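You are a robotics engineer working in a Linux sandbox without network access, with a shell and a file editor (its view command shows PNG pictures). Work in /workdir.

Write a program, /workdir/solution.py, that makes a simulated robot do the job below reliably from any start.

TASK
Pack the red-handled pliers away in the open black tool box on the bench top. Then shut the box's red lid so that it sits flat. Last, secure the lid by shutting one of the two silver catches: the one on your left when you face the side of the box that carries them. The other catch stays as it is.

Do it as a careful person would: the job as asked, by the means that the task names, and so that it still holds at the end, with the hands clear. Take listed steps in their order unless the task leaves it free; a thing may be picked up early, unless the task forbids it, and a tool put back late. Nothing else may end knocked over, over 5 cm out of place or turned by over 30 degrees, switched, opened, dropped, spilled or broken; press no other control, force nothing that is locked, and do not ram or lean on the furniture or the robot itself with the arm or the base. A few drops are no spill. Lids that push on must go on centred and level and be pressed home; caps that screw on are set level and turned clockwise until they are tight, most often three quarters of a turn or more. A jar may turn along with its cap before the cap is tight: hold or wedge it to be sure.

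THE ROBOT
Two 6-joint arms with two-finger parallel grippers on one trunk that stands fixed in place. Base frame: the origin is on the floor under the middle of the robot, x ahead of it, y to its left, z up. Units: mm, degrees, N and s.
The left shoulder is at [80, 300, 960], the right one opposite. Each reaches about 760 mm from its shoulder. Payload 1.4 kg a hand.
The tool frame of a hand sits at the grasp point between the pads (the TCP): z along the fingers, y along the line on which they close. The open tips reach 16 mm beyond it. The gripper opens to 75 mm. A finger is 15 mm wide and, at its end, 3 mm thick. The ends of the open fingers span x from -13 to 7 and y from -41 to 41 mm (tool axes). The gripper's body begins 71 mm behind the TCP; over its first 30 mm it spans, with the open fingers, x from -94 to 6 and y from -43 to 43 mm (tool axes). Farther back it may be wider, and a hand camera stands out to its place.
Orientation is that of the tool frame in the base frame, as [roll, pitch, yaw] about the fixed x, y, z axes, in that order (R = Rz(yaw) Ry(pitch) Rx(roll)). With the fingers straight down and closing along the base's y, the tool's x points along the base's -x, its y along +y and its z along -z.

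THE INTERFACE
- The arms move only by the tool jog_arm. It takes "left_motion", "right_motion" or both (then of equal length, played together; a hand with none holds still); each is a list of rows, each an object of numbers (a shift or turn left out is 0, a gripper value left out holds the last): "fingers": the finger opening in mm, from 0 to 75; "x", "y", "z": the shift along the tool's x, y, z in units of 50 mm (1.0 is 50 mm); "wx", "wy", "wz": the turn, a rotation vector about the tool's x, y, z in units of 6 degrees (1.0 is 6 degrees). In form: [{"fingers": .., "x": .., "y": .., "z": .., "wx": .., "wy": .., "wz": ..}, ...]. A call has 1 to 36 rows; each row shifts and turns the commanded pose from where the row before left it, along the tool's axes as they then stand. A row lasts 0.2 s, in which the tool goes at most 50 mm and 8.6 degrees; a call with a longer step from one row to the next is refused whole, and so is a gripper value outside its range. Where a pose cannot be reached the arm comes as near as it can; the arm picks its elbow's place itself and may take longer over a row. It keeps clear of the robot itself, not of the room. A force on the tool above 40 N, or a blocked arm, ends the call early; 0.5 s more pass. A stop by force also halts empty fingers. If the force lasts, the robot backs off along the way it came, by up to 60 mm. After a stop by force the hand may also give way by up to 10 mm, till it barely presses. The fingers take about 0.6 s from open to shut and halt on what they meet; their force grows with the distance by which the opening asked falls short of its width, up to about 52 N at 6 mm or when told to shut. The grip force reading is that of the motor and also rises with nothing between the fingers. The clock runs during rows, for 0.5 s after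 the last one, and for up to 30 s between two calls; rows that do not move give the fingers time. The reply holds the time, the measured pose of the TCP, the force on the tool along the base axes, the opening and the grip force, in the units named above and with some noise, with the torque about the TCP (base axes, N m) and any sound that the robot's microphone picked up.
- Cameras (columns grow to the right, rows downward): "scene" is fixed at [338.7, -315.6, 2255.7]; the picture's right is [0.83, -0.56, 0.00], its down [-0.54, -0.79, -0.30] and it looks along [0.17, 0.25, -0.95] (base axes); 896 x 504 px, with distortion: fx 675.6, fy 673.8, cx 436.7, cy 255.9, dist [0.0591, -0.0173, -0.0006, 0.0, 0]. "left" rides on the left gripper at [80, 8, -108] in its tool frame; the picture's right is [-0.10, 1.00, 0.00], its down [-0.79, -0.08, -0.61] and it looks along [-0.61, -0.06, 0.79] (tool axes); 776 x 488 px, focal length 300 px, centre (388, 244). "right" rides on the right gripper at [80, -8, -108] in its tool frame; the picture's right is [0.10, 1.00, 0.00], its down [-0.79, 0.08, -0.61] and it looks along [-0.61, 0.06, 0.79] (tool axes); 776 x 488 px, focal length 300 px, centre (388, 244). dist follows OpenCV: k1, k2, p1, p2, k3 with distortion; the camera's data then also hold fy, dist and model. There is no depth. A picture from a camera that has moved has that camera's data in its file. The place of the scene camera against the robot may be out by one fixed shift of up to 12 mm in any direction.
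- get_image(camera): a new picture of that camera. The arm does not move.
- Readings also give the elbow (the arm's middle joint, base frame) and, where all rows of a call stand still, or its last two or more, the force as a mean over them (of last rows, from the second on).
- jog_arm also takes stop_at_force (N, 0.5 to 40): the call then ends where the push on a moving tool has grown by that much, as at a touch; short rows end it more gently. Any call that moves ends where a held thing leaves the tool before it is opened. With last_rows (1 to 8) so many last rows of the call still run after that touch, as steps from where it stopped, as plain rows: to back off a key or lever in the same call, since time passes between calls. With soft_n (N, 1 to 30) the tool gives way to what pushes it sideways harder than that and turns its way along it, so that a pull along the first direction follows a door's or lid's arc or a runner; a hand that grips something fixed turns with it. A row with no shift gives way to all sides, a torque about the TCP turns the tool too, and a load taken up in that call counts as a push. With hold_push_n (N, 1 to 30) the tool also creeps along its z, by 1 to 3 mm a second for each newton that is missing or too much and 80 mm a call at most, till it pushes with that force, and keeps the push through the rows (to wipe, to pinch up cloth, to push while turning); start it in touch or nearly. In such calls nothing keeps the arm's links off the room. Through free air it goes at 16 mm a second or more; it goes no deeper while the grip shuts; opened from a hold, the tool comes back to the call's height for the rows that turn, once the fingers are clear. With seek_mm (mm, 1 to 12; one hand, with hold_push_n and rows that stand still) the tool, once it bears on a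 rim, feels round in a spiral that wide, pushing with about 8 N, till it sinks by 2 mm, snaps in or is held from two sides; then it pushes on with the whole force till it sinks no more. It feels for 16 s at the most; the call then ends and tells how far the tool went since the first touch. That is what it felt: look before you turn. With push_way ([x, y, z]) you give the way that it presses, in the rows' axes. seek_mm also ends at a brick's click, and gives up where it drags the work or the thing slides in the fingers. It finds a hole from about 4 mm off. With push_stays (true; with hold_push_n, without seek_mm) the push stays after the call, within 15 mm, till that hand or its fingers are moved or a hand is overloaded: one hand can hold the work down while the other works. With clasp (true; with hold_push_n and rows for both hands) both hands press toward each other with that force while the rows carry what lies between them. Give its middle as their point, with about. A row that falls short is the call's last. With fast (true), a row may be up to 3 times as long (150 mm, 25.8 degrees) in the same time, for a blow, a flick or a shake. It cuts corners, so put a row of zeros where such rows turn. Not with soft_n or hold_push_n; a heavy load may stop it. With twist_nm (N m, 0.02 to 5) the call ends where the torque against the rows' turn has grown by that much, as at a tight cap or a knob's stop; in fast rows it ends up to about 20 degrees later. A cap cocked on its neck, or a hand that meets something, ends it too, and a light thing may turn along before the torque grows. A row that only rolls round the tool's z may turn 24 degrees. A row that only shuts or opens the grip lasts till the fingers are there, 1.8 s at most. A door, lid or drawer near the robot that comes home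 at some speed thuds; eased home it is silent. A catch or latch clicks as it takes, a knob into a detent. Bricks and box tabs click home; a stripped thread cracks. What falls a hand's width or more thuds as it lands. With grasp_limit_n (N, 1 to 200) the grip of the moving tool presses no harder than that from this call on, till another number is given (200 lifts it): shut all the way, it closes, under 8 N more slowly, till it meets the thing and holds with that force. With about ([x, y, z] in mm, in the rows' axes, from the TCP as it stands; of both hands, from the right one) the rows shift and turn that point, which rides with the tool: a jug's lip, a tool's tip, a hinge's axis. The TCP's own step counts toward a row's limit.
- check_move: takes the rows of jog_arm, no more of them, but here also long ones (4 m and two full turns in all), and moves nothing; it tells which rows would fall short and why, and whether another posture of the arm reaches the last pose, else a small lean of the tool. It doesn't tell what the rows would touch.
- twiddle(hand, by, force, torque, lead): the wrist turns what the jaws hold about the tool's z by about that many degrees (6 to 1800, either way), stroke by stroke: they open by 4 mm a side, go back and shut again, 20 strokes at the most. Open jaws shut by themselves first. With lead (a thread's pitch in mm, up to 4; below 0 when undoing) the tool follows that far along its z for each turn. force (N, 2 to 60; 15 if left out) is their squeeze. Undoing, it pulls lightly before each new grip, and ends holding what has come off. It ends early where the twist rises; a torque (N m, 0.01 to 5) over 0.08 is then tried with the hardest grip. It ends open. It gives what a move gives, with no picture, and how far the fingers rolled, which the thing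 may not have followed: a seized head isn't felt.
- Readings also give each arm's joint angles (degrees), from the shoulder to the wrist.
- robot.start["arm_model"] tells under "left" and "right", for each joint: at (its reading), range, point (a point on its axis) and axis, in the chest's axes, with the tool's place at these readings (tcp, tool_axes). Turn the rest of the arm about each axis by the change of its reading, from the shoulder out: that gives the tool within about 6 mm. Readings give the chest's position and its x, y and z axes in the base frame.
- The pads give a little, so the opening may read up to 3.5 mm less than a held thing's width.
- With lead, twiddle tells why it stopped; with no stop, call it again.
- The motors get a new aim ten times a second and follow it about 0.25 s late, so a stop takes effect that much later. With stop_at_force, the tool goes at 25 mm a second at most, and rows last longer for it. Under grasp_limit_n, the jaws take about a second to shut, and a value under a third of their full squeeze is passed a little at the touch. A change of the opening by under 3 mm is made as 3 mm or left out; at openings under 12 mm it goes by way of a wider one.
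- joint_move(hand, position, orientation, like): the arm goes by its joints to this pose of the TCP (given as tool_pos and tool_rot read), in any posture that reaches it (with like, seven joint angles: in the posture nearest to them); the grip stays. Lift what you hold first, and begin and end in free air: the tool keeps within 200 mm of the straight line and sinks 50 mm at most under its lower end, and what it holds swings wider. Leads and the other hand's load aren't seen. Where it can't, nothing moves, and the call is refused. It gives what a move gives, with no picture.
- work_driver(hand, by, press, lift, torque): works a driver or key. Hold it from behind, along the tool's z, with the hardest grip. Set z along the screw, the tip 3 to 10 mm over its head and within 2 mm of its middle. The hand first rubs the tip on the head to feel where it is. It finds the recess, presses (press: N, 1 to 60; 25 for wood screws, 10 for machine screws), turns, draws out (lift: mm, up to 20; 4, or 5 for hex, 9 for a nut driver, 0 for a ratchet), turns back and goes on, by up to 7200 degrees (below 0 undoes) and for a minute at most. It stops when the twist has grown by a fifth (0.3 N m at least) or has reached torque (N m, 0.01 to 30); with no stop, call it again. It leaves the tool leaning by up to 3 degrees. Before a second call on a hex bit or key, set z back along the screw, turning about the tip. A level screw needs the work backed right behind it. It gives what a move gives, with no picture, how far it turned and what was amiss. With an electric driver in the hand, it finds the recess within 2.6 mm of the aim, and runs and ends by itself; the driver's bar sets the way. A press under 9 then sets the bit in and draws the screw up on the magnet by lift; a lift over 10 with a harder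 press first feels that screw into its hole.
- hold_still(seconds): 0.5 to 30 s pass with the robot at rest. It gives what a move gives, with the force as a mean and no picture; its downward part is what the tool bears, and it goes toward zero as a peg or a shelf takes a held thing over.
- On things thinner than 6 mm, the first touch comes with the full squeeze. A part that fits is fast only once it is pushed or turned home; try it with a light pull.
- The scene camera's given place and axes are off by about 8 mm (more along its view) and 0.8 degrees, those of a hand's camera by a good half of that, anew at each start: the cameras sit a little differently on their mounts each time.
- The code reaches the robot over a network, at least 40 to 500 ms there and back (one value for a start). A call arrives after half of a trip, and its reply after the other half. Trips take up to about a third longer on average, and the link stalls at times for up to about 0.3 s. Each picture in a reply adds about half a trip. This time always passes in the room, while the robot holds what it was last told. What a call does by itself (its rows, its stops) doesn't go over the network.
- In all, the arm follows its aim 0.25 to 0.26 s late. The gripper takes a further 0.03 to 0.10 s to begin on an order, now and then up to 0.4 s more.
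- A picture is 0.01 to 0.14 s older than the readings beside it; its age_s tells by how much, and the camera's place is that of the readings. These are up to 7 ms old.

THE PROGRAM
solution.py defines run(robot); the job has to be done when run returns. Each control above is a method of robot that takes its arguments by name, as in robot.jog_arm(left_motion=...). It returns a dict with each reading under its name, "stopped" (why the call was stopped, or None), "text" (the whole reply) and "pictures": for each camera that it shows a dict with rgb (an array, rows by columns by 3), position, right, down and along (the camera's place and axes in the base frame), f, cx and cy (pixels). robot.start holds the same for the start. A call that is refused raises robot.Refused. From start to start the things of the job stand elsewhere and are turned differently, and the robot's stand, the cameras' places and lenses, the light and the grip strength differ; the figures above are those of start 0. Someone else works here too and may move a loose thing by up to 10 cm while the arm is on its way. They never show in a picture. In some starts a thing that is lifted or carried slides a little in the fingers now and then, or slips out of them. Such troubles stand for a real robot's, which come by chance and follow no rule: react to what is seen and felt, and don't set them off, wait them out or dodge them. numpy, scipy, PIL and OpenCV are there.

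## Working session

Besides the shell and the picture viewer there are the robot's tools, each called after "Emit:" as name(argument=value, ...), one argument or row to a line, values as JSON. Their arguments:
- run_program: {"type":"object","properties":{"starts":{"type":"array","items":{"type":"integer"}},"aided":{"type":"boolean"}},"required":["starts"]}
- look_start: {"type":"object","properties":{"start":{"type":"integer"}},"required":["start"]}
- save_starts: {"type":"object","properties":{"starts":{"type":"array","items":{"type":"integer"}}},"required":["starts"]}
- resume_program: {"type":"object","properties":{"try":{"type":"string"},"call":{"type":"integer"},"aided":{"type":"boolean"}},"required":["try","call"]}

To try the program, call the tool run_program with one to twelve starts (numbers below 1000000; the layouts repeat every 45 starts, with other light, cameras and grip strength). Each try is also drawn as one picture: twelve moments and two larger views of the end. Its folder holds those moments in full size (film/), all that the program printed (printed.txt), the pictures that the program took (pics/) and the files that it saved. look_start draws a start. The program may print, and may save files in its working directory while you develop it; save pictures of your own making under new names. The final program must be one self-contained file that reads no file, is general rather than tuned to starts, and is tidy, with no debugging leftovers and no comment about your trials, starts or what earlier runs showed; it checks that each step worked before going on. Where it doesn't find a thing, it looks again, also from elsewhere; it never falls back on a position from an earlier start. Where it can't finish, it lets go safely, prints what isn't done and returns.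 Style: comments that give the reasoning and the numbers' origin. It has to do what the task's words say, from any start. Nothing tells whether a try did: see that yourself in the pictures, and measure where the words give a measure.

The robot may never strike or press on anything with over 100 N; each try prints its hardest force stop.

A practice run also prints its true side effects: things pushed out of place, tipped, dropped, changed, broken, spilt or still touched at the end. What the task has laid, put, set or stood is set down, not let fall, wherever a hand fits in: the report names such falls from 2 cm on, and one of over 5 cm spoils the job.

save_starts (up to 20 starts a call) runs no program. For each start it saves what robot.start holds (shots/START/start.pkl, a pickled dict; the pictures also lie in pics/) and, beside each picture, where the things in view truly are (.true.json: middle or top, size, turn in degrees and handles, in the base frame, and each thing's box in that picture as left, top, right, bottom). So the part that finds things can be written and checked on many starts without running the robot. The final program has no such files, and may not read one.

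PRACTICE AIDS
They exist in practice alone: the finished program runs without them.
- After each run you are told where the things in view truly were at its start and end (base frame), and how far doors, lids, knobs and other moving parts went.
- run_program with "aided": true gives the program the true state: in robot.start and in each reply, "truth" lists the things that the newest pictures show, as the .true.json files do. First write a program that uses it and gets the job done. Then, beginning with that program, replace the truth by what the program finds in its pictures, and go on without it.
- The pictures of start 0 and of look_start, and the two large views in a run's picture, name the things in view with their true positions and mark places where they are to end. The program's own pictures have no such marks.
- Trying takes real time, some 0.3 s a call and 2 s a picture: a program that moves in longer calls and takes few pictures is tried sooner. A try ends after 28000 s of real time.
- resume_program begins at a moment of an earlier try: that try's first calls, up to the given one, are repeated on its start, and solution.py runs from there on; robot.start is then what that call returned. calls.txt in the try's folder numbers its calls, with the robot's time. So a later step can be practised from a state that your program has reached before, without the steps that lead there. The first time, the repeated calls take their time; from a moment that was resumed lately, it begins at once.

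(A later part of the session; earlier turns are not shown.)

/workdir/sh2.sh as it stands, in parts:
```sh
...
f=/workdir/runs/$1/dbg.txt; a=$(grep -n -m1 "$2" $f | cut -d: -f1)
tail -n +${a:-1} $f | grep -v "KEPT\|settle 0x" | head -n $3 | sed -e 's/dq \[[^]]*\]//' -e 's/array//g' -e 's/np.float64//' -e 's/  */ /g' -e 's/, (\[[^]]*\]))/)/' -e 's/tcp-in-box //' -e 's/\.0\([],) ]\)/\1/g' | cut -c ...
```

```bash
cd /workdir && f(){ sed -e 's/array//g' -e 's/np.float64//g' -e 's/  */ /g' -e 's/; the commanded pose.*//' | grep -v "KEPT\|settle 0x" | cut -c1-175; }; sed -n '/== hand_over/,$p' runs/042_start48/dbg.txt | f | head -48
```

```text
== hand_over #41 0 
 #42 grip left (75.0,) {} -> 75.0 0.1
 #43 t=104 r to [ 614.1 -225.7 968.9] err [-0.5 -1.8 1.7] dq [-0.2 -0.4 0.2 0.1 0.1 -0.2] F [0.4, 0.5, -0.3] w 54.5 
 #44 t=110 l to [ 509.2 -115.4 1057.6] err [-0.5 -0.3 3.1] dq [ 0.1 0.1 -0.8 0.5 0.2 -0.1] F [-4.9, 5.5, -1.7] w 75.0 
 #45 see_load True 68 92 [68, 71, 70] moved [-1.3 0.9 -0.1 -0.1 -0.5 2.3] pliers at [ 618.5 -176.1 975.7]
 #46 truth pliers@[615, -181, 979]/89.0/64 x lid=105.0 catch=90.0 ol box@[668, 122, 921]/-12.0/0
 #47 t=116 l to [ 566.3 -74.6 1017.5] err [-0.4 -1.4 -7.3] dq [ 0.1 0.6 0.2 -0.3 0. 0.1] F [4.0, -4.9, 0.9] w 75.0 
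 #48 t=118 l to [ 590.5 -94.2 1001.6] err [-1.5 -1.3 1.5] dq [ 0.1 -0.1 -0.4 0.7 -0.2 0.2] F [-6.7, 4.4, -1.2] w 75.0 
 #49 t=120 l to [ 614.9 -114.1 986.2] err [-1.6 -1.2 2.6] dq [ 0.1 -0.1 -0.6 0.9 -0. 0. ] F [-6.9, 4.8, -0.9] w 75.0 
 #50 grip left (0,) {} -> 23.5 52.9
 #51 t=123 l to [ 613.2 -114.7 987.9] err [ 0.5 -0.6 2.1] dq [ 0. 0.2 -0.8 0.5 0.1 -0.2] F [-3.9, 3.2, -2.3] w 23.5 
 #52 t=125 r to [ 613.3 -227.3 970. ] err [-0.6 -0.4 -1.1] dq [-0. 0. 0.3 -0.3 0. 0.2] F [1.1, -0.5, 0.8] w 54.5 
 #53 grip right (75.0,) {} -> 75.0 0.0
 #54 t=130 r to [ 570.1 -266.7 982.3] err [ 0.8 0.6 -0.8] dq [ 0.1 0.3 -0.2 0. -0.1 -0.1] F [3.3, 0.1, -1.3] w 75.0 
 #55 t=136 r to [ 270. -340. 1010.] err [-0.7 0.6 0.7] dq [ 0.1 -0.3 0. 0.1 -0.1 -0. ] F [-0.3, 0.9, -2.2] w 75.0 
 #56 truth pliers@[615, -180, 979]/89.0/64 x lid=105.0 catch=90.0 ol box@[668, 122, 921]/-12.0/0
== lay_down #56 left 
 plan_lay left 23.4
 #57 t=141 l to [ 672.6 151. 1062. ] err [-1.2 0.3 -3.3] dq [ 0.1 0.1 0.1 0.4 0.3 -0. ] F [1.6, -0.4, -1.1] w 23.5 
 #58 look left True (67, 73, ([ 1.1, 0.4, 1.2, -0.4, -0.2, 0.5, 0. ])) tries 1 box [674.9 129.8 -11.4] tcp-in-box moved [-2.1 -1.8 -3.7] [ 0.3 -0.2 -0.2 -3.9 1.7 -1.4] [-14.9 
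 #59 t=143 l to [ 673. 151.3 1062. ] err [-0.6 -0.8 -1.2] dq [ 0.1 1.9 -4. 3. 0.1 0.1] F [6.6, -1.3, 2.9] w 23.5 
 #60 ['left'] STOP/TEXT stopped in row 17 (left hand): the arm was blocked
 #60 t=147 l to [659.2 135.1 898.9] err [ 32.1 0.6 112. ] dq [-0.7 -6.1 -3.8 -6.6 -0. 0.1] F [12.0, -2.7, 5.0] w 23.5 
 #61 t=151 l to [ 673. 151.3 1062. ] err [ -2.8 -0.3 -13.7] dq [ 0.1 -0.3 2.4 -0.3 0.1 -0.1] F [-0.5, 0.3, -3.4] w 23.5 
TROUBLE pack_pliers the hand does not get down far enough to let go
 #62 look scene True (158, 182, ([-0. , -0. , 0. , 0.2, 0. , 0. , 0. ])) tries 1 box [674.8 129.7 -11.4] tcp-in-box moved [-0.1 0.3 0. ]
== lay_down #62 left 
 plan_lay left 23.3
 #63 fix_aim left True
 #64 t=154 l to [ 658.8 137.2 1097.5] err [-1.4 -0.3 -5.7] dq [ 0.2 -0.1 0.8 0.2 0.4 0.1] F [4.9, -1.6, -1.1] w 23.5 
 #65 look left True (61, 71, ([ 0.2, -0.1, 0.2, 0.2, -0. , 0. , 0. ])) tries 1 box [674.9 129.6 -11.4] tcp-in-box moved [-0.4 0.3 -0.2] [ 0.3 -0.2 -0.2 -3.8 1.7 -1.3] [-15. 2.
 #66 t=156 l to [ 658.8 137.1 1097.5] err [-2.2 -0.1 -5.8] dq [ 0. -0.1 0.8 0.4 -0. 0.1] F [-2.9, -0.1, -2.9] w 23.5 
 #67 settle 1x err [ 1.7 -0.8 2.2]
 #68 ['left'] STOP/TEXT stopped in row 21 (left hand): the arm was blocked
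 #68 t=163 l to [656.9 133.5 903.4] err [ 33.9 -10.6 113.2] dq [-0.3 -5.2 -4.7 -8. -1.4 1.9] F [10.0, -1.9, 4.1] w 23.5 
 #69 t=167 l to [ 658.8 137.1 1097.5] err [-1.2 -1.4 -1.8] dq [ 0.3 0.5 -1.1 1.2 0.3 -0.4] F [-1.5, -1.0, -3.2] w 23.5 
TROUBLE pack_pliers the hand does not get down far enough to let go
 #70 look scene True (157, 180, ([-0. , 0. , 0. , 0.2, -0. , 0. , 0. ])) tries 1 box [674.8 129.6 -11.4] tcp-in-box moved [0.1 0. 0. ]
== lay_down #70 left 
 plan_lay left 23.3
 #71 fix_aim left True
 #72 t=170 l to [ 660.1 126.6 1109. ] err [-0.1 -1. -4.1] dq [ 0.1 0.3 -0.1 0.3 0. 0.2] F [-0.8, -0.4, -1.6] w 23.2 
 #73 look left True (58, 68, ([ 0.2, -0.1, 0.1, 0.2, -0.1, -0.2, 0. ])) tries 1 box [674.8 129.4 -11.4] tcp-in-box moved [-0.3 0.5 -0.2] [ 0.3 -0.2 -0.2 -3.8 1.7 -1.3] [-15.1 
 #74 t=172 l to [ 660.1 126.4 1109. ] err [-0.1 -0.6 -0.3] dq [ 0. 0.3 -0.5 0.4 0. 0.2] F [3.7, -1.6, -1.1] w 23.2 
 #75 ['left'] STOP/TEXT stopped in row 22 (left hand): the arm was blocked
 #75 t=177 l to [658.6 134.9 904.6] err [ 34.4 -19.5 114.5] dq [-0. -5. -4.5 -9.5 -3.3 2.2] F [13.4, -3.0, 4.4] w 23.2 
 #76 t=181 l to [ 660.1 126.4 1109. ] err [-0.2 -0.8 -3.8] dq [ 0.4 1.3 -2.5 2.2 1. -0.6] F [5.9, -1.0, -0.7] w 23.2 
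TROUBLE pack_pliers the hand does not get down far enough to let go
```

```bash
cd /workdir && ls && wc -l src/*.py && ls runs/042_start60 runs/042_start48 | head -120
```

```text
build.sh
dev
ev.sh
old
pics
pl.sh
runs
sh2.sh
shots
show.sh
solution.py
src
start0
summ.py
summ2.py
  289 src/1_geom.py
  251 src/2_vision.py
  245 src/3_rig.py
  152 src/4_sight.py
  150 src/5_moves.py
  363 src/6_pliers.py
  203 src/7_lid.py
   52 src/8_run.py
 1705 total
runs/042_start48:
calls.txt
dbg.txt
film
film.png
pics
printed.txt
solution.py
state_30.pkl
state_41.pkl
state_56.pkl
state_62.pkl
state_70.pkl
state_77.pkl
state_84.pkl
v001_scene.jpg
v004_scene.jpg
v008_left.jpg
v010_left.jpg
v012_left.jpg
v016_right.jpg
v018_right.jpg
v020_right.jpg
v022_right.jpg
v024_right.jpg
v026_right.jpg
v028_pliers.jpg
v028_scene.jpg
v030_pliers.jpg
v030_right.jpg
v033_pliers.jpg
v033_right.jpg
v041_snap_scene.jpg
v045_load.jpg
v046_snap_scene.jpg
v056_snap_scene.jpg
v058_left.jpg
v062_scene.jpg
v065_left.jpg
v070_scene.jpg
v073_left.jpg
v077_scene.jpg
v080_left.jpg
v084_scene.jpg

runs/042_start60:
calls.txt
dbg.txt
film
film.png
pics
printed.txt
solution.py
state_24.pkl
state_35.pkl
state_48.pkl
state_62.pkl
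v001_scene.jpg
v004_scene.jpg
v008_left.jpg
v010_left.jpg
v012_left.jpg
v016_right.jpg
v018_right.jpg
v020_right.jpg
v022_pliers.jpg
v022_scene.jpg
v024_pliers.jpg
v024_right.jpg
v027_pliers.jpg
v027_right.jpg
v035_snap_scene.jpg
v037_right.jpg
v038_scene.jpg
v048_scene.jpg
v050_right.jpg
v051_scene.jpg
v062_scene.jpg
v066_load.jpg
v067_snap_scene.jpg
v081_scene.jpg
v083_pliers.jpg
v083_right.jpg
v085_pliers.jpg
v085_scene.jpg
v087_pliers.jpg
v087_right.jpg
v089_pliers.jpg
v089_right.jpg
v091_pliers.jpg
v091_right.jpg
v093_pliers.jpg
v093_right.jpg
v095_pliers.jpg
v095_right.jpg
v097_pliers.jpg
v097_scene.jpg
v098_scene.jpg
```

```bash
cd /workdir && cat src/1_geom.py src/2_vision.py src/3_rig.py
```

```text
import contextlib
import itertools

import cv2
import numpy as np
from scipy import ndimage
from scipy.spatial.transform import Rotation


class Trouble(Exception):
    """A step cannot be finished; the text says what is wrong."""


# ---------------------------------------------------------------- geometry
# Poses are 4 x 4 matrices in mm, angles are degrees. All of these helpers take
# stacks of values, so that a planner can judge thousands of poses at once.

def shift(x=0.0, y=0.0, z=0.0):
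    xyz = np.stack(np.broadcast_arrays(x, y, z), -1)
    pose = np.tile(np.eye(4), xyz.shape[:-1] + (1, 1))
    pose[..., :3, 3] = xyz
    return pose


def turn(axis, degrees):
    angle = np.radians(degrees)
    j, k = {'x': (1, 2), 'y': (2, 0), 'z': (0, 1)}[axis]
    pose = np.tile(np.eye(4), np.shape(angle) + (1, 1))
    pose[..., j, j] = pose[..., k, k] = np.cos(angle)
    pose[..., k, j], pose[..., j, k] = np.sin(angle), -np.sin(angle)
    return pose


def displacement(d):
    """The pose for six numbers: a shift and a rotation vector."""
    d = np.asarray(d, float)
    pose = shift(d[..., 0], d[..., 1], d[..., 2])
    rotation = Rotation.from_rotvec(d[..., 3:].reshape(-1, 3), degrees=True)
    pose[..., :3, :3] = rotation.as_matrix().reshape(d.shape[:-1] + (3, 3))
    return pose


def difference(a, b):
    """The displacement that leads from pose a to pose b, in a's axes."""
    step = inverse(a) @ b
    return np.concatenate([step[..., :3, 3], Rotation.from_matrix(step[..., :3, :3]).as_rotvec(degrees=True)], -1)


def inverse(pose):
    return np.linalg.inv(pose)


def carry(pose, points):
    """Points (n x 3) of a frame, as seen from outside that frame."""
    return np.asarray(points) @ np.swapaxes(pose[..., :3, :3], -1, -2) + pose[..., None, :3, 3]


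def length(v):
    return np.linalg.norm(v, axis=-1)


def unit(v):
    return v / (length(v)[..., None] + 1e-9)


def least(*values):
    return np.min(np.broadcast_arrays(*values), axis=0)


def slopes(function, x, step=0.05):
    """Numerical derivatives of a function, one for each entry of x, in the last axis."""
    base = function(x)
    return np.stack([(function(x + e) - base) / step for e in np.eye(len(x)) * step], -1)


def maximise(score, low, high, count=250, rounds=10):
    """Search a box of parameters: sample it, then resample ever closer round the best."""
    rng = np.random.default_rng(0)
    low, high = np.array(low, float), np.array(high, float)
    x = np.vstack([(low + high) / 2, rng.uniform(low, high, (count * 5, len(low)))])
    value = np.concatenate([score(part) for part in np.array_split(x, 5)])
    for i in range(rounds):
        best = np.argsort(-value)[:16]
        spread = 0.12 * 0.7 ** i * (high - low) * rng.normal(size=(count, len(low)))
        new = np.clip(x[rng.choice(best, count)] + spread, low, high)
        x, value = np.vstack([x[best], new]), np.concatenate([value[best], score(new)])
    return x[value.argmax()], value.max()


# ---------------------------------------------------------------- the arms
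# Link lengths and joint ranges are those of robot.start["arm_model"], without
# its idle third entry. The left arm is the mirror image of the right one.

SIDE = {'left': 1, 'right': -1}
OTHER = {'left': 'right', 'right': 'left'}
JOINT_LOW = np.array([-148, -88, 2, -88, 2, -118.0])
JOINT_HIGH = np.array([173, 118, 175, 88, 178, 118.0])
UPPER_ARM, FOREARM, FOREARM_ANGLE = 264.0, np.hypot(245, 60), np.degrees(np.arctan2(60, 245))
WRIST_TO_TCP = shift(44, 0, 166.3)
STIFFNESS = np.array([80, 80, 80, 10, 10, 10.0])    # N m/rad, from the joints' give under a known push
OPEN = 75.0
DOWN = turn('y', 180)                               # fingers down, camera toward the robot
TIP, TIP_RADIUS = shift(z=11), 5.0                  # the shut fingers' end, taken as a ball
WRIST_BALLS = np.array([(-58, 0, 0, 34), (-80, 0, 0, 34), (0, 0, -74, 42), (-40, 0, -45, 28)], float)
FOREARM_BALLS = np.array([(-x, 0, 0, 36) for x in (50, 100, 150, 200, 250)], float)
# Which of an arm's balls count, where part of the hand is meant to touch something.
BEYOND_TIPS, BEYOND_FINGERS = np.r_[6:15, 21:56], np.r_[30:56]


def joint_room(q):
    """A degree counts as 3 mm; 3 degrees are kept for the joints' unknown offsets."""
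    return 3 * (np.minimum(q - JOINT_LOW, JOINT_HIGH - q).min(-1) - 3)


class Arm:
    """The motion and the bulk of one arm, whose shoulder stands so many mm off its nominal place."""

    def __init__(self, hand, off=(0, 0, 0)):
        self.side = SIDE[hand]
        self.shoulder = shift(*np.add((60, 300 * self.side, 960), off))

    def links(self, q):
        """The frames of the forearm's end, the wrist and the tool for joint angles q."""
        q, s = np.moveaxis(np.asarray(q, float), -1, 0), -self.side
        forearm = (self.shoulder @ turn('z', s * q[0]) @ shift(x=20) @ turn('y', q[1])
                   @ shift(z=UPPER_ARM) @ turn('y', q[2] - 90) @ shift(245, 0, 60))
        wrist = forearm @ turn('y', q[3] + 90) @ shift(z=74)
        return forearm, wrist, wrist @ turn('x', s * (q[4] - 90)) @ turn('z', s * q[5]) @ WRIST_TO_TCP

    def tool(self, q):
        return self.links(q)[2]

    def reach(self, tool):
        """Joint angles for a tool pose, and the room left to the arm's limits (about mm; below 0: none)."""
        s = -self.side
        wrist = inverse(self.shoulder) @ tool @ inverse(WRIST_TO_TCP)
        heading = np.degrees(np.arctan2(wrist[..., 1, 3], wrist[..., 0, 3]))
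        wrist = turn('z', -heading) @ wrist
        pitch = np.arctan2(wrist[..., 0, 2], wrist[..., 2, 2])
        rest = turn('y', -np.degrees(pitch)) @ wrist
        ahead, up = wrist[..., 0, 3] - 20 - 74 * np.sin(pitch), wrist[..., 2, 3] - 74 * np.cos(pitch)
        span = np.hypot(ahead, up)
        bend = np.arccos(np.clip((span ** 2 - UPPER_ARM ** 2 - FOREARM ** 2) / (2 * UPPER_ARM * FOREARM), -1, 1))
        q2 = np.degrees(np.arctan2(ahead, up) - np.arctan2(FOREARM * np.sin(bend), UPPER_ARM + FOREARM * np.cos(bend)))
        q3 = np.degrees(bend) + FOREARM_ANGLE
        q4 = (np.degrees(pitch) - q2 - q3 + 180) % 360 - 180
        q5 = 90 + s * np.degrees(np.arctan2(-rest[..., 1, 2], rest[..., 2, 2]))
        q6 = s * np.degrees(np.arctan2(-rest[..., 0, 1], rest[..., 0, 0]))
        q = np.stack([s * heading, q2, q3, q4, q5, q6], -1)
        # In the last 2.5 mm of stretch (11 degrees of bend) the elbow's friction alone reads as a force of 40 N.
        return q, least(4 * (UPPER_ARM + FOREARM - 2.5 - span), joint_room(q))

    def joints(self, tool):
        return self.reach(tool)[0]

    def bearing(self, place):
        """The heading from the shoulder to a place."""
        return np.degrees(np.arctan2(place[..., 1] - self.shoulder[1, 3], place[..., 0] - self.shoulder[0, 3]))

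    def give(self, q, force):
        """How far beyond q the soft joints must be aimed for the TCP to push with this force."""
        here, there = self.tool(q)[..., None, :3, 3], self.tool(q[..., None, :] + 0.05 * np.eye(6))[..., :3, 3]
        return np.degrees((there - here) @ force / (1000 * np.radians(0.05)) / STIFFNESS)

    def parts(self, q, opening):
        """The arm as convex groups of balls, (centres, radii) for each, from its data sheet and its side views."""
        sections = [(13, -6, 4, 4), (0, -10, 4, 6), (-15, -22, 3, 9), (-30, -40, 1, 13), (-45, -60, -2, 18), (-60, -76, -6, 24)]
        fingers = [[(x, side * (opening + thick) / 2, z, thick / 2)
                    for z, back, front, thick in sections for x in np.linspace(back, front, 2 if z > -20 else 3)]
                   for side in (-1, 1)]
        rail = [(x, y, -80, 14) for x in (-80, -44, -8) for y in (-36, 0, 36)]
        motors = [(-44, 0, z, 32) for z in (-112, -145, -178)] + [(-82, 0, -100, 16)]
        camera = [(86, 8 * self.side, -116, 18)] + [(x, 6 * self.side, -115, 7) for x in (10, 35, 58)]
        forearm, wrist, tool = self.links(q)
        groups = [(tool, np.array(part, float)) for part in fingers + [rail, motors, camera]]
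        groups += [(wrist, WRIST_BALLS), (forearm, FOREARM_BALLS)]
        return [(carry(frame, part[:, :3]), part[:, 3]) for frame, part in groups]

    def balls(self, q, opening, load=None):
        """All balls of the arm, and after them those of the pliers if it holds them in the pose load."""
        centres, radii = zip(*self.parts(q, opening), *([] if load is None else [pliers_balls(self.tool(q) @ load)]))
        return np.concatenate(centres, -2), np.concatenate(radii)

    def blocks(self, q):
        """The arm as an obstacle to the other one."""
        forearm, wrist, tool = self.links(q)
        return [(tool, (-30, -45, -30), (8, 45, 16)), (tool, (-94, -62, -100), (8, 62, -30)),
                (tool, (-76, -32, -210), (-12, 32, -100)), (tool, (0, -26, -134), (104, 26, -98)),
                (wrist, (-114, -40, -116), (42, 40, 34)), (forearm, (-290, -40, -60), (40, 40, 40))]


# ---------------------------------------------------------------- the things
# Sizes were measured in calibrated pictures. The box's frame has its origin on the
# bench under its middle, x along the box away from the robot and y toward the hinge.

BENCH, BENCH_EDGE = 860.0, 530.0                    # its top, and the farthest that its front edge lies
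BOX_FLOOR, RIM, LID_TOP = 3.0, 123.0, 178.0
HINGE, LID_OPEN = (106.0, RIM), 105.0
# The catches are on the -y side. Facing that side one looks along +y, with -x on one's left.
LEFT_CATCH, RIGHT_CATCH, CATCH_OPEN = -112.0, 112.0, 90.0


def lid_frame(angle):
    """Carries points of the shut lid to where they are at this opening angle."""
    return shift(0, *HINGE) @ turn('x', -angle) @ inverse(shift(0, *HINGE))


def catch_frame(x, angle):
    """Origin on the pivot; the plate runs 70 mm along z, with its outer face at y = -15."""
    return shift(x, -108, 91) @ turn('x', angle)


# The pliers' frame has x toward the head, y across the handles, and its origin at their middle.
PLIERS_HEIGHT, PIVOT = 8.0, 46.0                    # of that origin, when they lie flat; the rivet's x
PLIERS_WEIGHT = np.array([0, 0, 2.0])               # N, going by the arm's sag
PLIERS_BALLS = np.array([(x, side * y, 0, 7) for side in (-1, 1) for x, y in
                         ((-80, 20), (-58, 21), (-36, 20), (-14, 19), (8, 15), (34, 6), (56, 5), (79, 1))], float)


def spread_out(points, spread):
    """Where points of the shut pliers are when the handles stand open by this angle."""
    x, y = points[:, 0] - PIVOT, points[:, 1]
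    angle = np.radians(np.asarray(spread)[..., None] / 2) * np.sign(x * y)
    return np.stack([PIVOT + x * np.cos(angle) - y * np.sin(angle), x * np.sin(angle) + y * np.cos(angle), points[:, 2] + 0 * angle], -1)


def pliers_balls(pose, spread=0.0):
    return carry(pose, spread_out(PLIERS_BALLS[:, :3], spread)), PLIERS_BALLS[:, 3]


def pliers_width(x, spread=0.0):
    return np.interp(x, [-86, -40, -10, 12, 32, 70, 86], [53, 54, 50, 44, 24, 24, 13]) + np.abs(x - PIVOT) * np.radians(spread)


# ---------------------------------------------------------------- clearance
# An obstacle is a block: (frame, low corner, high corner).

def block_distance(points, frame, low, high):
    low, high = np.array(low, np.float32), np.array(high, np.float32)
    local = carry(inverse(frame).astype(np.float32), points)
    x, y, z = (np.abs(local[..., i] - (low[i] + high[i]) / 2) - (high[i] - low[i]) / 2 for i in range(3))
    outside = np.sqrt(np.maximum(x, 0) ** 2 + np.maximum(y, 0) ** 2 + np.maximum(z, 0) ** 2)
    return outside + np.minimum(np.maximum(np.maximum(x, y), z), 0)


def clearance(balls, blocks, which=slice(None)):
    centres, radii = balls[0][..., which, :].astype(np.float32), balls[1][which]
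    return least(*[(block_distance(centres, *block) - radii).min(-1) for block in blocks])


def gap(balls, others):
    a, b = balls[0].astype(np.float32), others[0].astype(np.float32)
    square = (a * a).sum(-1)[..., None] + (b * b).sum(-1)[..., None, :] - 2 * a @ np.swapaxes(b, -1, -2)
    return (np.sqrt(np.maximum(square, 0)) - (balls[1][:, None] + others[1]).astype(np.float32)).min((-1, -2))


def bench_block(layer=0):
    return [(np.eye(4), (470, -1200, 700), (1300, 1200, BENCH + layer))]


def room_blocks(box):
    """The robot's trunk and mast, and room kept free for what else stands on the bench."""
    base = np.eye(4)
    return [(base, (-150, -450, 0), (150, 450, 890)), (base, (-150, -60, 0), (40, 60, 2000)),
            (base, (870, -1200, BENCH), (1300, 1200, 1120)), (base, (380, 590, BENCH), (900, 1200, 1010)),
            (base, (470, -1200, BENCH), (900, -680, 1120)), (box, (-260, 104, 0), (400, 600, 62))]


def body_blocks(box):
    return [(box, (-200, -104, 0), (-196, 104, RIM)), (box, (196, -104, 0), (200, 104, RIM)),
            (box, (-200, -104, 0), (200, -100, RIM)), (box, (-200, 100, 0), (200, 104, RIM))]


def solid_box(box):
    return [(box, (-200, -104, 0), (200, 104, RIM))]


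def lid_block(box, angle):
    return [(box @ lid_frame(angle), (-200, -104, RIM), (200, 104, LID_TOP))]


def lid_fittings(box, angle):
    """The carry bar, and the keepers and lip on the lid's free edge."""
    frame = box @ lid_frame(angle)
    return [(frame, (-76, -8, LID_TOP), (76, 8, 220)), (frame, (-132, -120, RIM), (132, -104, RIM + 16))]


def catch_block(box, x, angle=CATCH_OPEN):
    return [(box @ catch_frame(x, angle), (-18, -15, 0), (18, 1, 70))]


# ---------------------------------------------------------------- pictures

DARK, RED, GREY = 0, 1, 2


def given_pose(picture):
    pose = shift(*picture['position'])
    axes = np.column_stack([picture['right'], picture['down'], picture['along']])
    pose[:3, :3] = Rotation.from_matrix(axes).as_matrix()
    return pose


class View:
    """A picture, with maps of its darkness, redness and greyness and of where the robot hides things."""

    def __init__(self, picture):
        self.given = given_pose(picture)
        self.pose = self.given
        self.focal = np.array([picture['f'], picture.get('fy', picture['f'])], float)
        self.centre = np.array([picture['cx'], picture['cy']], float)
        self.distortion = np.array(picture.get('dist', np.zeros(5)), float)
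        self.rgb = cv2.GaussianBlur(np.asarray(picture['rgb'], np.float32), (0, 0), 0.7)
        red, green, blue = np.moveaxis(self.rgb, -1, 0)
        # The maps are ratios, so the exposure drops out. The wooden bench stays under
        # a redness of about 0.12; the lid and the handles lie near 0.4.
        redness = np.clip(((red - green) / (red + green + 15) - 0.12) / 0.3, 0, 1)
        self.maps = np.stack([-np.log(red + 15), redness, 2 * (blue - red) / (blue + red + 15)])
        self.hidden = np.zeros(red.shape, np.uint8)

    def pixels(self, points):
        """Pixels of points that are given in the camera's frame."""
        k1, k2, p1, p2, k3 = self.distortion
        x, y = np.moveaxis(np.clip(points[..., :2] / np.maximum(points[..., 2:], 5), -3, 3), -1, 0)
        r2 = np.minimum(x * x + y * y, 2)
< truncated lines 326-509 >
...             return

            def at(d, aside=0):
                return self.view.pixels(carry(self.place(d), self.bend(d, points) + aside))

            pixels = at(self.d)
            normal = unit(at(self.d, out) - pixels)
            offset, strength = self.edges(pixels, normal, kind, span)
            slope = slopes(lambda d: (at(d) * normal).sum(-1), self.d, 0.01)
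            step = 0 * self.d
            for _ in range(6):      # neighbouring points err alike, so each counts as 2 pixels uncertain
                weight = (strength > 0.15) / (1 + ((offset - slope @ step) * 3 / span) ** 2) ** 2 / 4
                self.information = slope.T @ (slope * weight[:, None])
                step = np.linalg.solve(self.information + np.eye(len(step)), slope.T @ (weight * offset) - self.d)
            self.d = self.d + step
        hits = (strength > 0.15) & (np.abs(offset) < 1.6)
        self.found, self.seen, self.share = hits.sum(), len(hits), hits.mean()

    def edges(self, pixels, normal, kind, span):
        offsets = np.arange(-span - 1, span + 1.1, 0.5)
        values = sample(self.view.maps, kind[:, None], pixels[:, None] + offsets[:, None] * normal[:, None])
        drop, offsets = values[:, :-4] - values[:, 4:], offsets[2:-2]
        i = np.clip((drop * (1 - 0.4 * (offsets / span) ** 2)).argmax(1), 1, len(offsets) - 2)
        a, b, c = (drop[np.arange(len(i)), i + k] for k in (-1, 0, 1))
        return offsets[i] + 0.5 * np.clip((c - a) / (2 * np.maximum(2 * b - a - c, 1e-6)), -1, 1), b


def red_patches(view):
    """The pixels of each visible red patch, the largest first."""
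    count, labels, stats, _ = cv2.connectedComponentsWithStats(((view.maps[RED] > 0.5) & (view.hidden == 0)).astype(np.uint8))
    order = 1 + np.argsort(-stats[1:, cv2.CC_STAT_AREA])
    return [np.argwhere(labels == k)[:, ::-1] for k in order[:12] if stats[k, cv2.CC_STAT_AREA] >= 25]


# ---------------------------------------------------------------- what the robot knows
# The fingertips lie up to 30 mm from where the motors read them, and the cameras are not quite where
# they are said to be. One Kalman filter therefore estimates, from every picture, the places of the
# things together with the errors of the arms (joint offsets, a shifted shoulder) and of the cameras.

BOX, PLIERS, SCENE = slice(0, 3), slice(3, 6), slice(6, 12)
OFFSETS = {'left': slice(12, 18), 'right': slice(27, 33)}
SHOULDER = {'left': slice(18, 21), 'right': slice(33, 36)}
MOUNT = {'left': slice(21, 27), 'right': slice(36, 42)}
OFFSET_SPREAD = np.array([0.6, 0.5, 0.4, 2.2, 2.0, 2.2])    # adds up to the stated 2 to 6 degrees at the hand
SHOULDER_SPREAD = np.array([9, 4, 2])                       # measured with the hand cameras
MOUNT_SPREAD = np.array([4.5, 4.5, 7, 0.45, 0.45, 0.45])    # a good half of the scene camera's stated errors
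SCENE_SPREAD = np.array([10, 10, 14, 0.7, 0.7, 0.7])
FRICTION = np.array([0.15, 0.42, 0.38, 0.42, 0.3, 0.27])    # a little under the degrees by which each joint trails


def lying(place, height):
    """The pose of a thing that lies at place = (x, y, yaw)."""
    place = np.asarray(place, float)
    return shift(place[..., 0], place[..., 1], height) @ turn('z', place[..., 2])


def box_pose(x):
    return lying(x[BOX], BENCH)


def tool_pose(hand, read_angles, x):
    return Arm(hand, x[SHOULDER[hand]]).tool(read_angles + x[OFFSETS[hand]])


class Belief:
    def __init__(self, x, covariance):
        self.x, self.covariance = x, covariance

    def reset(self, part, value, spread):
        """A belief in which this part is known only so roughly, as after a thing was moved."""
        x, covariance = self.x.copy(), self.covariance.copy()
        x[part] = value
        covariance[part, :] = covariance[:, part] = 0
        covariance[part, part] = np.diag(np.square(spread))
        return Belief(x, covariance)

    def loosen(self, part, spread):
        """A belief in which this part may have drifted by so much."""
        covariance = self.covariance.copy()
        covariance[part, part] += np.diag(np.square(spread))
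        return Belief(self.x, covariance)

    def observe(self, view, outline, relative, slack, width, screens=(), bend=lambda d, points: points):
        """Match an outline whose pose in the camera's frame is relative(x), give or take slack (mm, degrees).

        A seventh parameter is left to bend it. Returns the match and the belief that follows from it."""
        expected = relative(self.x)
        slope = slopes(lambda x: difference(expected, relative(x)), self.x)
        root = np.linalg.cholesky(slope @ self.covariance @ slope.T + np.diag(np.repeat(slack, 3) ** 2))
        match = Match(view, outline, lambda d: expected @ displacement(d[..., :6] @ root.T), bend, 7, width, screens)
        gain = self.covariance @ slope.T @ np.linalg.inv(root).T
        learnt = np.eye(6) - np.linalg.inv(np.eye(7) + match.information)[:6, :6]
        return match, Belief(self.x + gain @ match.d[:6], self.covariance - gain @ learnt @ gain.T)


class Rig:
    """The robot, moved and read in true coordinates as far as the belief knows them."""

    def __init__(self, robot):
        self.robot, self.reading, self.clicked = robot, robot.start, False
        arm = np.r_[OFFSET_SPREAD, SHOULDER_SPREAD, MOUNT_SPREAD]
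        self.belief = Belief(np.zeros(42), np.diag(np.r_[np.ones(6), SCENE_SPREAD, arm, arm] ** 2))
        self.mount = {hand: inverse(self.read_pose(hand)) @ given_pose(robot.start['pictures'][hand]) for hand in SIDE}
        self.command = {hand: self.read_angles(hand) for hand in SIDE}
        self.lag = {hand: np.zeros(6) for hand in SIDE}
        self.bias = {hand: np.zeros(6) for hand in SIDE}
        self.astray = {hand: False for hand in SIDE}
        self.load = {hand: None for hand in SIDE}   # the pliers' pose in the tool's frame, while it holds them

    def read_pose(self, hand):
        pose = shift(*self.reading[hand + '_tool_pos'])
        pose[:3, :3] = Rotation.from_euler('xyz', self.reading[hand + '_tool_rot'], degrees=True).as_matrix()
        return pose

    def read_angles(self, hand):
        """From the tool's pose, which is read more finely than the joints are."""
        return Arm(hand).joints(self.read_pose(hand))

    def arm(self, hand):
        return Arm(hand, self.belief.x[SHOULDER[hand]])

    def angles(self, hand):
        return self.read_angles(hand) + self.belief.x[OFFSETS[hand]]

    def tool(self, hand):
        return self.arm(hand).tool(self.angles(hand))

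    def distance(self, hand, tool):
        return length((self.tool(hand) - tool)[:3, 3])

    def opening(self, hand):
        return self.reading[hand + '_width']

    def holds(self, hand):
        return self.load[hand] is not None

    def picture(self, camera, hands=SIDE):
        """A new view with these hands' arms masked, and the camera's pose as a function of the filter's state."""
        view = View(self.robot.get_image(camera=camera)['pictures'][camera])
        if camera == 'scene':
            def pose(x):
                return view.given @ displacement(x[SCENE])
        else:
            q = Arm(camera).joints(view.given @ inverse(self.mount[camera]))

            def pose(x):
                return tool_pose(camera, q, x) @ self.mount[camera] @ displacement(x[MOUNT[camera]])
        view.pose, view.pose_for = pose(self.belief.x), pose
        for hand in hands:
            for centres, radii in self.arm(hand).parts(self.angles(hand), self.opening(hand))[:4 if hand == camera else None]:
                view.hide_balls(centres, radii, 6)
        if camera in SIDE:      # the fingers' square roots, which loom large so near the lens
            width = self.opening(camera) / 2 + 27
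            view.hide(carry(self.tool(camera), corners((-40, -width, -72), (6, width, -62))), 6)
        return view

    def learn_mount(self, hand, views):
        """The fingers stand still in their camera's pictures, and stay dark where all else is bright at times."""
        view = View(self.robot.start['pictures'][hand])
        view.maps = np.min([view.maps] + [v.maps for v in views], 0)
        match, belief = self.belief.observe(view, fingers_outline(self.opening(hand)),
                                            lambda x: inverse(self.mount[hand] @ displacement(x[MOUNT[hand]])), (0.4, 0.1), 2)
        if match.share > 0.8:
            self.belief = belief
        return match.share > 0.8

    def jog(self, motions, **options):
        """Play rows, given for each hand that moves; False if the robot stopped short."""
        return self.note(self.robot.jog_arm(**{hand + '_motion': rows for hand, rows in motions.items()}, **options))

    def note(self, reading):
        self.reading = reading
        self.clicked = self.clicked or 'click' in reading['text'].partition('heard:')[2]
        short = [hand for hand in SIDE if hand + ' hand out of reach' in reading['text']]
        for hand in SIDE:
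            if self.opening(hand) < 9:      # the pliers are nowhere thinner than 13 mm, so they have slipped out
                self.load[hand] = None
            if reading['stopped'] or hand in short:
                self.lose_aim(hand)         # a stop leaves both aims where the tools have got to
        return not reading['stopped'] and not short

    def lose_aim(self, hand):
        self.command[hand], self.lag[hand], self.bias[hand] = self.read_angles(hand), np.zeros(6), np.zeros(6)
        self.astray[hand] = True

    def fix_aim(self, hand):
        """Rows are steps from the aim, which a stop leaves unknown by the joints' sag. A joint move sets it outright."""
        self.lose_aim(hand)
        command = self.command[hand] + Arm(hand).give(self.angles(hand), PLIERS_WEIGHT * self.holds(hand))
        pose = Arm(hand).tool(command)
        turned = Rotation.from_matrix(pose[:3, :3]).as_euler('xyz', degrees=True)
        with contextlib.suppress(self.robot.Refused):       # as at the very end of the arm's reach
            if self.note(self.robot.joint_move(hand=hand, position=pose[:3, 3].tolist(), orientation=turned.tolist(),
                                               like=list(self.reading[hand + '_joint angles']))):
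                self.command[hand], self.astray[hand] = command, False

    def grip(self, hand, opening, force=200):
        # A row that does nothing but open the fingers under load turns the aim; one with the slightest shift does not.
        rows = [{'fingers': float(opening), 'z': 0.001}] + [{}] * 5 if opening else [{'fingers': 0.0}, {}, {}]
        self.jog({hand: rows}, grasp_limit_n=force)
        return self.opening(hand)

    def aim(self, hand, commands, pace=30):
        """Lead the motors through these joint angles at so many mm a row; False if the robot stopped short."""
        commands = np.vstack([self.command[hand], np.clip(commands, JOINT_LOW, JOINT_HIGH)])
        fine = resample(commands, np.linspace(0, 1, 20 * len(commands)))
        poses = Arm(hand).tool(fine)
        steps = difference(poses[:-1], poses[1:])
        cost = np.r_[0, np.cumsum(np.maximum(length(steps[:, :3]) / pace, length(steps[:, 3:]) / min(7, pace / 3)) + 1e-9)]
        count = int(cost[-1]) + 2
        marks = np.r_[0, np.linspace(0.4 / count, 1 - 0.4 / count, count), 1] * cost[-1]    # short first and last rows
        rows = rows_through(hand, resample(fine, np.interp(marks, cost, np.linspace(0, 1, len(fine))))) + [{}]
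        drift = np.sqrt(cost[-1] * pace / 500)      # the errors change a little with the posture
        self.belief = self.belief.loosen(OFFSETS[hand], 0.1 * drift * OFFSET_SPREAD).loosen(SHOULDER[hand], [drift] * 3)
        for first in range(0, len(rows), 36):
            if not self.jog({hand: rows[first:first + 36]}):
                return False
        self.command[hand] = commands[-1]
        return True

    def squeeze(self, forces):
        """Hands that already touch something push harder by these forces, and ease off again.

        It is all one call, so that the pushes rise and fall together and none outlasts it."""
        shares = np.r_[np.linspace(0, 1, 7), 1, np.linspace(1, 0, 7)][:, None]
        return self.jog({hand: rows_through(hand, self.command[hand] + shares * Arm(hand).give(self.angles(hand), force))
                         for hand, force in forces.items()})

    def follow(self, hand, path, pace=30, push=(0, 0, 0)):
        """Go through these true joint angles, leading each joint by its friction; push is a force (N) at each."""
        commands, last = [], self.angles(hand)
        for q, force in zip(path, np.broadcast_to(push + PLIERS_WEIGHT * self.holds(hand), (len(path), 3))):
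            self.lag[hand] = np.clip(self.lag[hand] + 3 * (q - last), -FRICTION, FRICTION)
            commands.append(q - self.belief.x[OFFSETS[hand]] + self.bias[hand] + self.lag[hand] + Arm(hand).give(q, force))
            last = q
        return self.aim(hand, commands, pace)

    def settle(self, hand, tool, tolerance=2.0):
        """In free air, work off what the soft joints are short of the place they were last sent to."""
        for _ in range(4):
            miss = tool[:3, 3] - self.tool(hand)[:3, 3]
            if not tolerance < length(miss) < 20:       # more than that is no sag, but a stop
                break
            # The elbow sticks and then jumps by a degree, so the other joints do most of it.
            slope = slopes(lambda q: Arm(hand).tool(q)[:3, 3], self.angles(hand))
            shares = slope.T * np.array([1, 1, 0.4, 3, 3, 0])[:, None]
            step = 0.9 * shares @ np.linalg.solve(slope @ shares + np.eye(3), miss)
            lag = np.clip(self.lag[hand] + 3 * step, -FRICTION, FRICTION)
            command = self.command[hand] + step + lag - self.lag[hand]
            self.bias[hand], self.lag[hand] = self.bias[hand] + step, lag
            self.aim(hand, [command], 8)

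    def line(self, hand, tool, pace=10, push=(0, 0, 0)):
        """Straight to a pose."""
        here = self.tool(hand)
        poses = here @ displacement(np.linspace(0, 1, 9)[1:, None] * difference(here, tool))
        return self.follow(hand, self.arm(hand).joints(poses), pace, push)

    def place(self, hand, tool, tolerance=2.0):
        """Straight to a pose in free air, and exactly."""
        for _ in range(2):
            self.line(hand, tool)
            self.settle(hand, tool, tolerance)
            if self.distance(hand, tool) < 20:
                return
            self.fix_aim(hand)
        raise Trouble('the %s hand does not get to its place' % hand)


def resample(points, shares):
    return np.stack([np.interp(shares, np.linspace(0, 1, len(points)), column) for column in points.T], -1)


def rows_through(hand, commands):
    poses = Arm(hand).tool(commands)
    steps = difference(poses[:-1], poses[1:]) / (50, 50, 50, 6, 6, 6)
    return [dict(zip(('x', 'y', 'z', 'wx', 'wy', 'wz'), step.tolist())) for step in steps]
```

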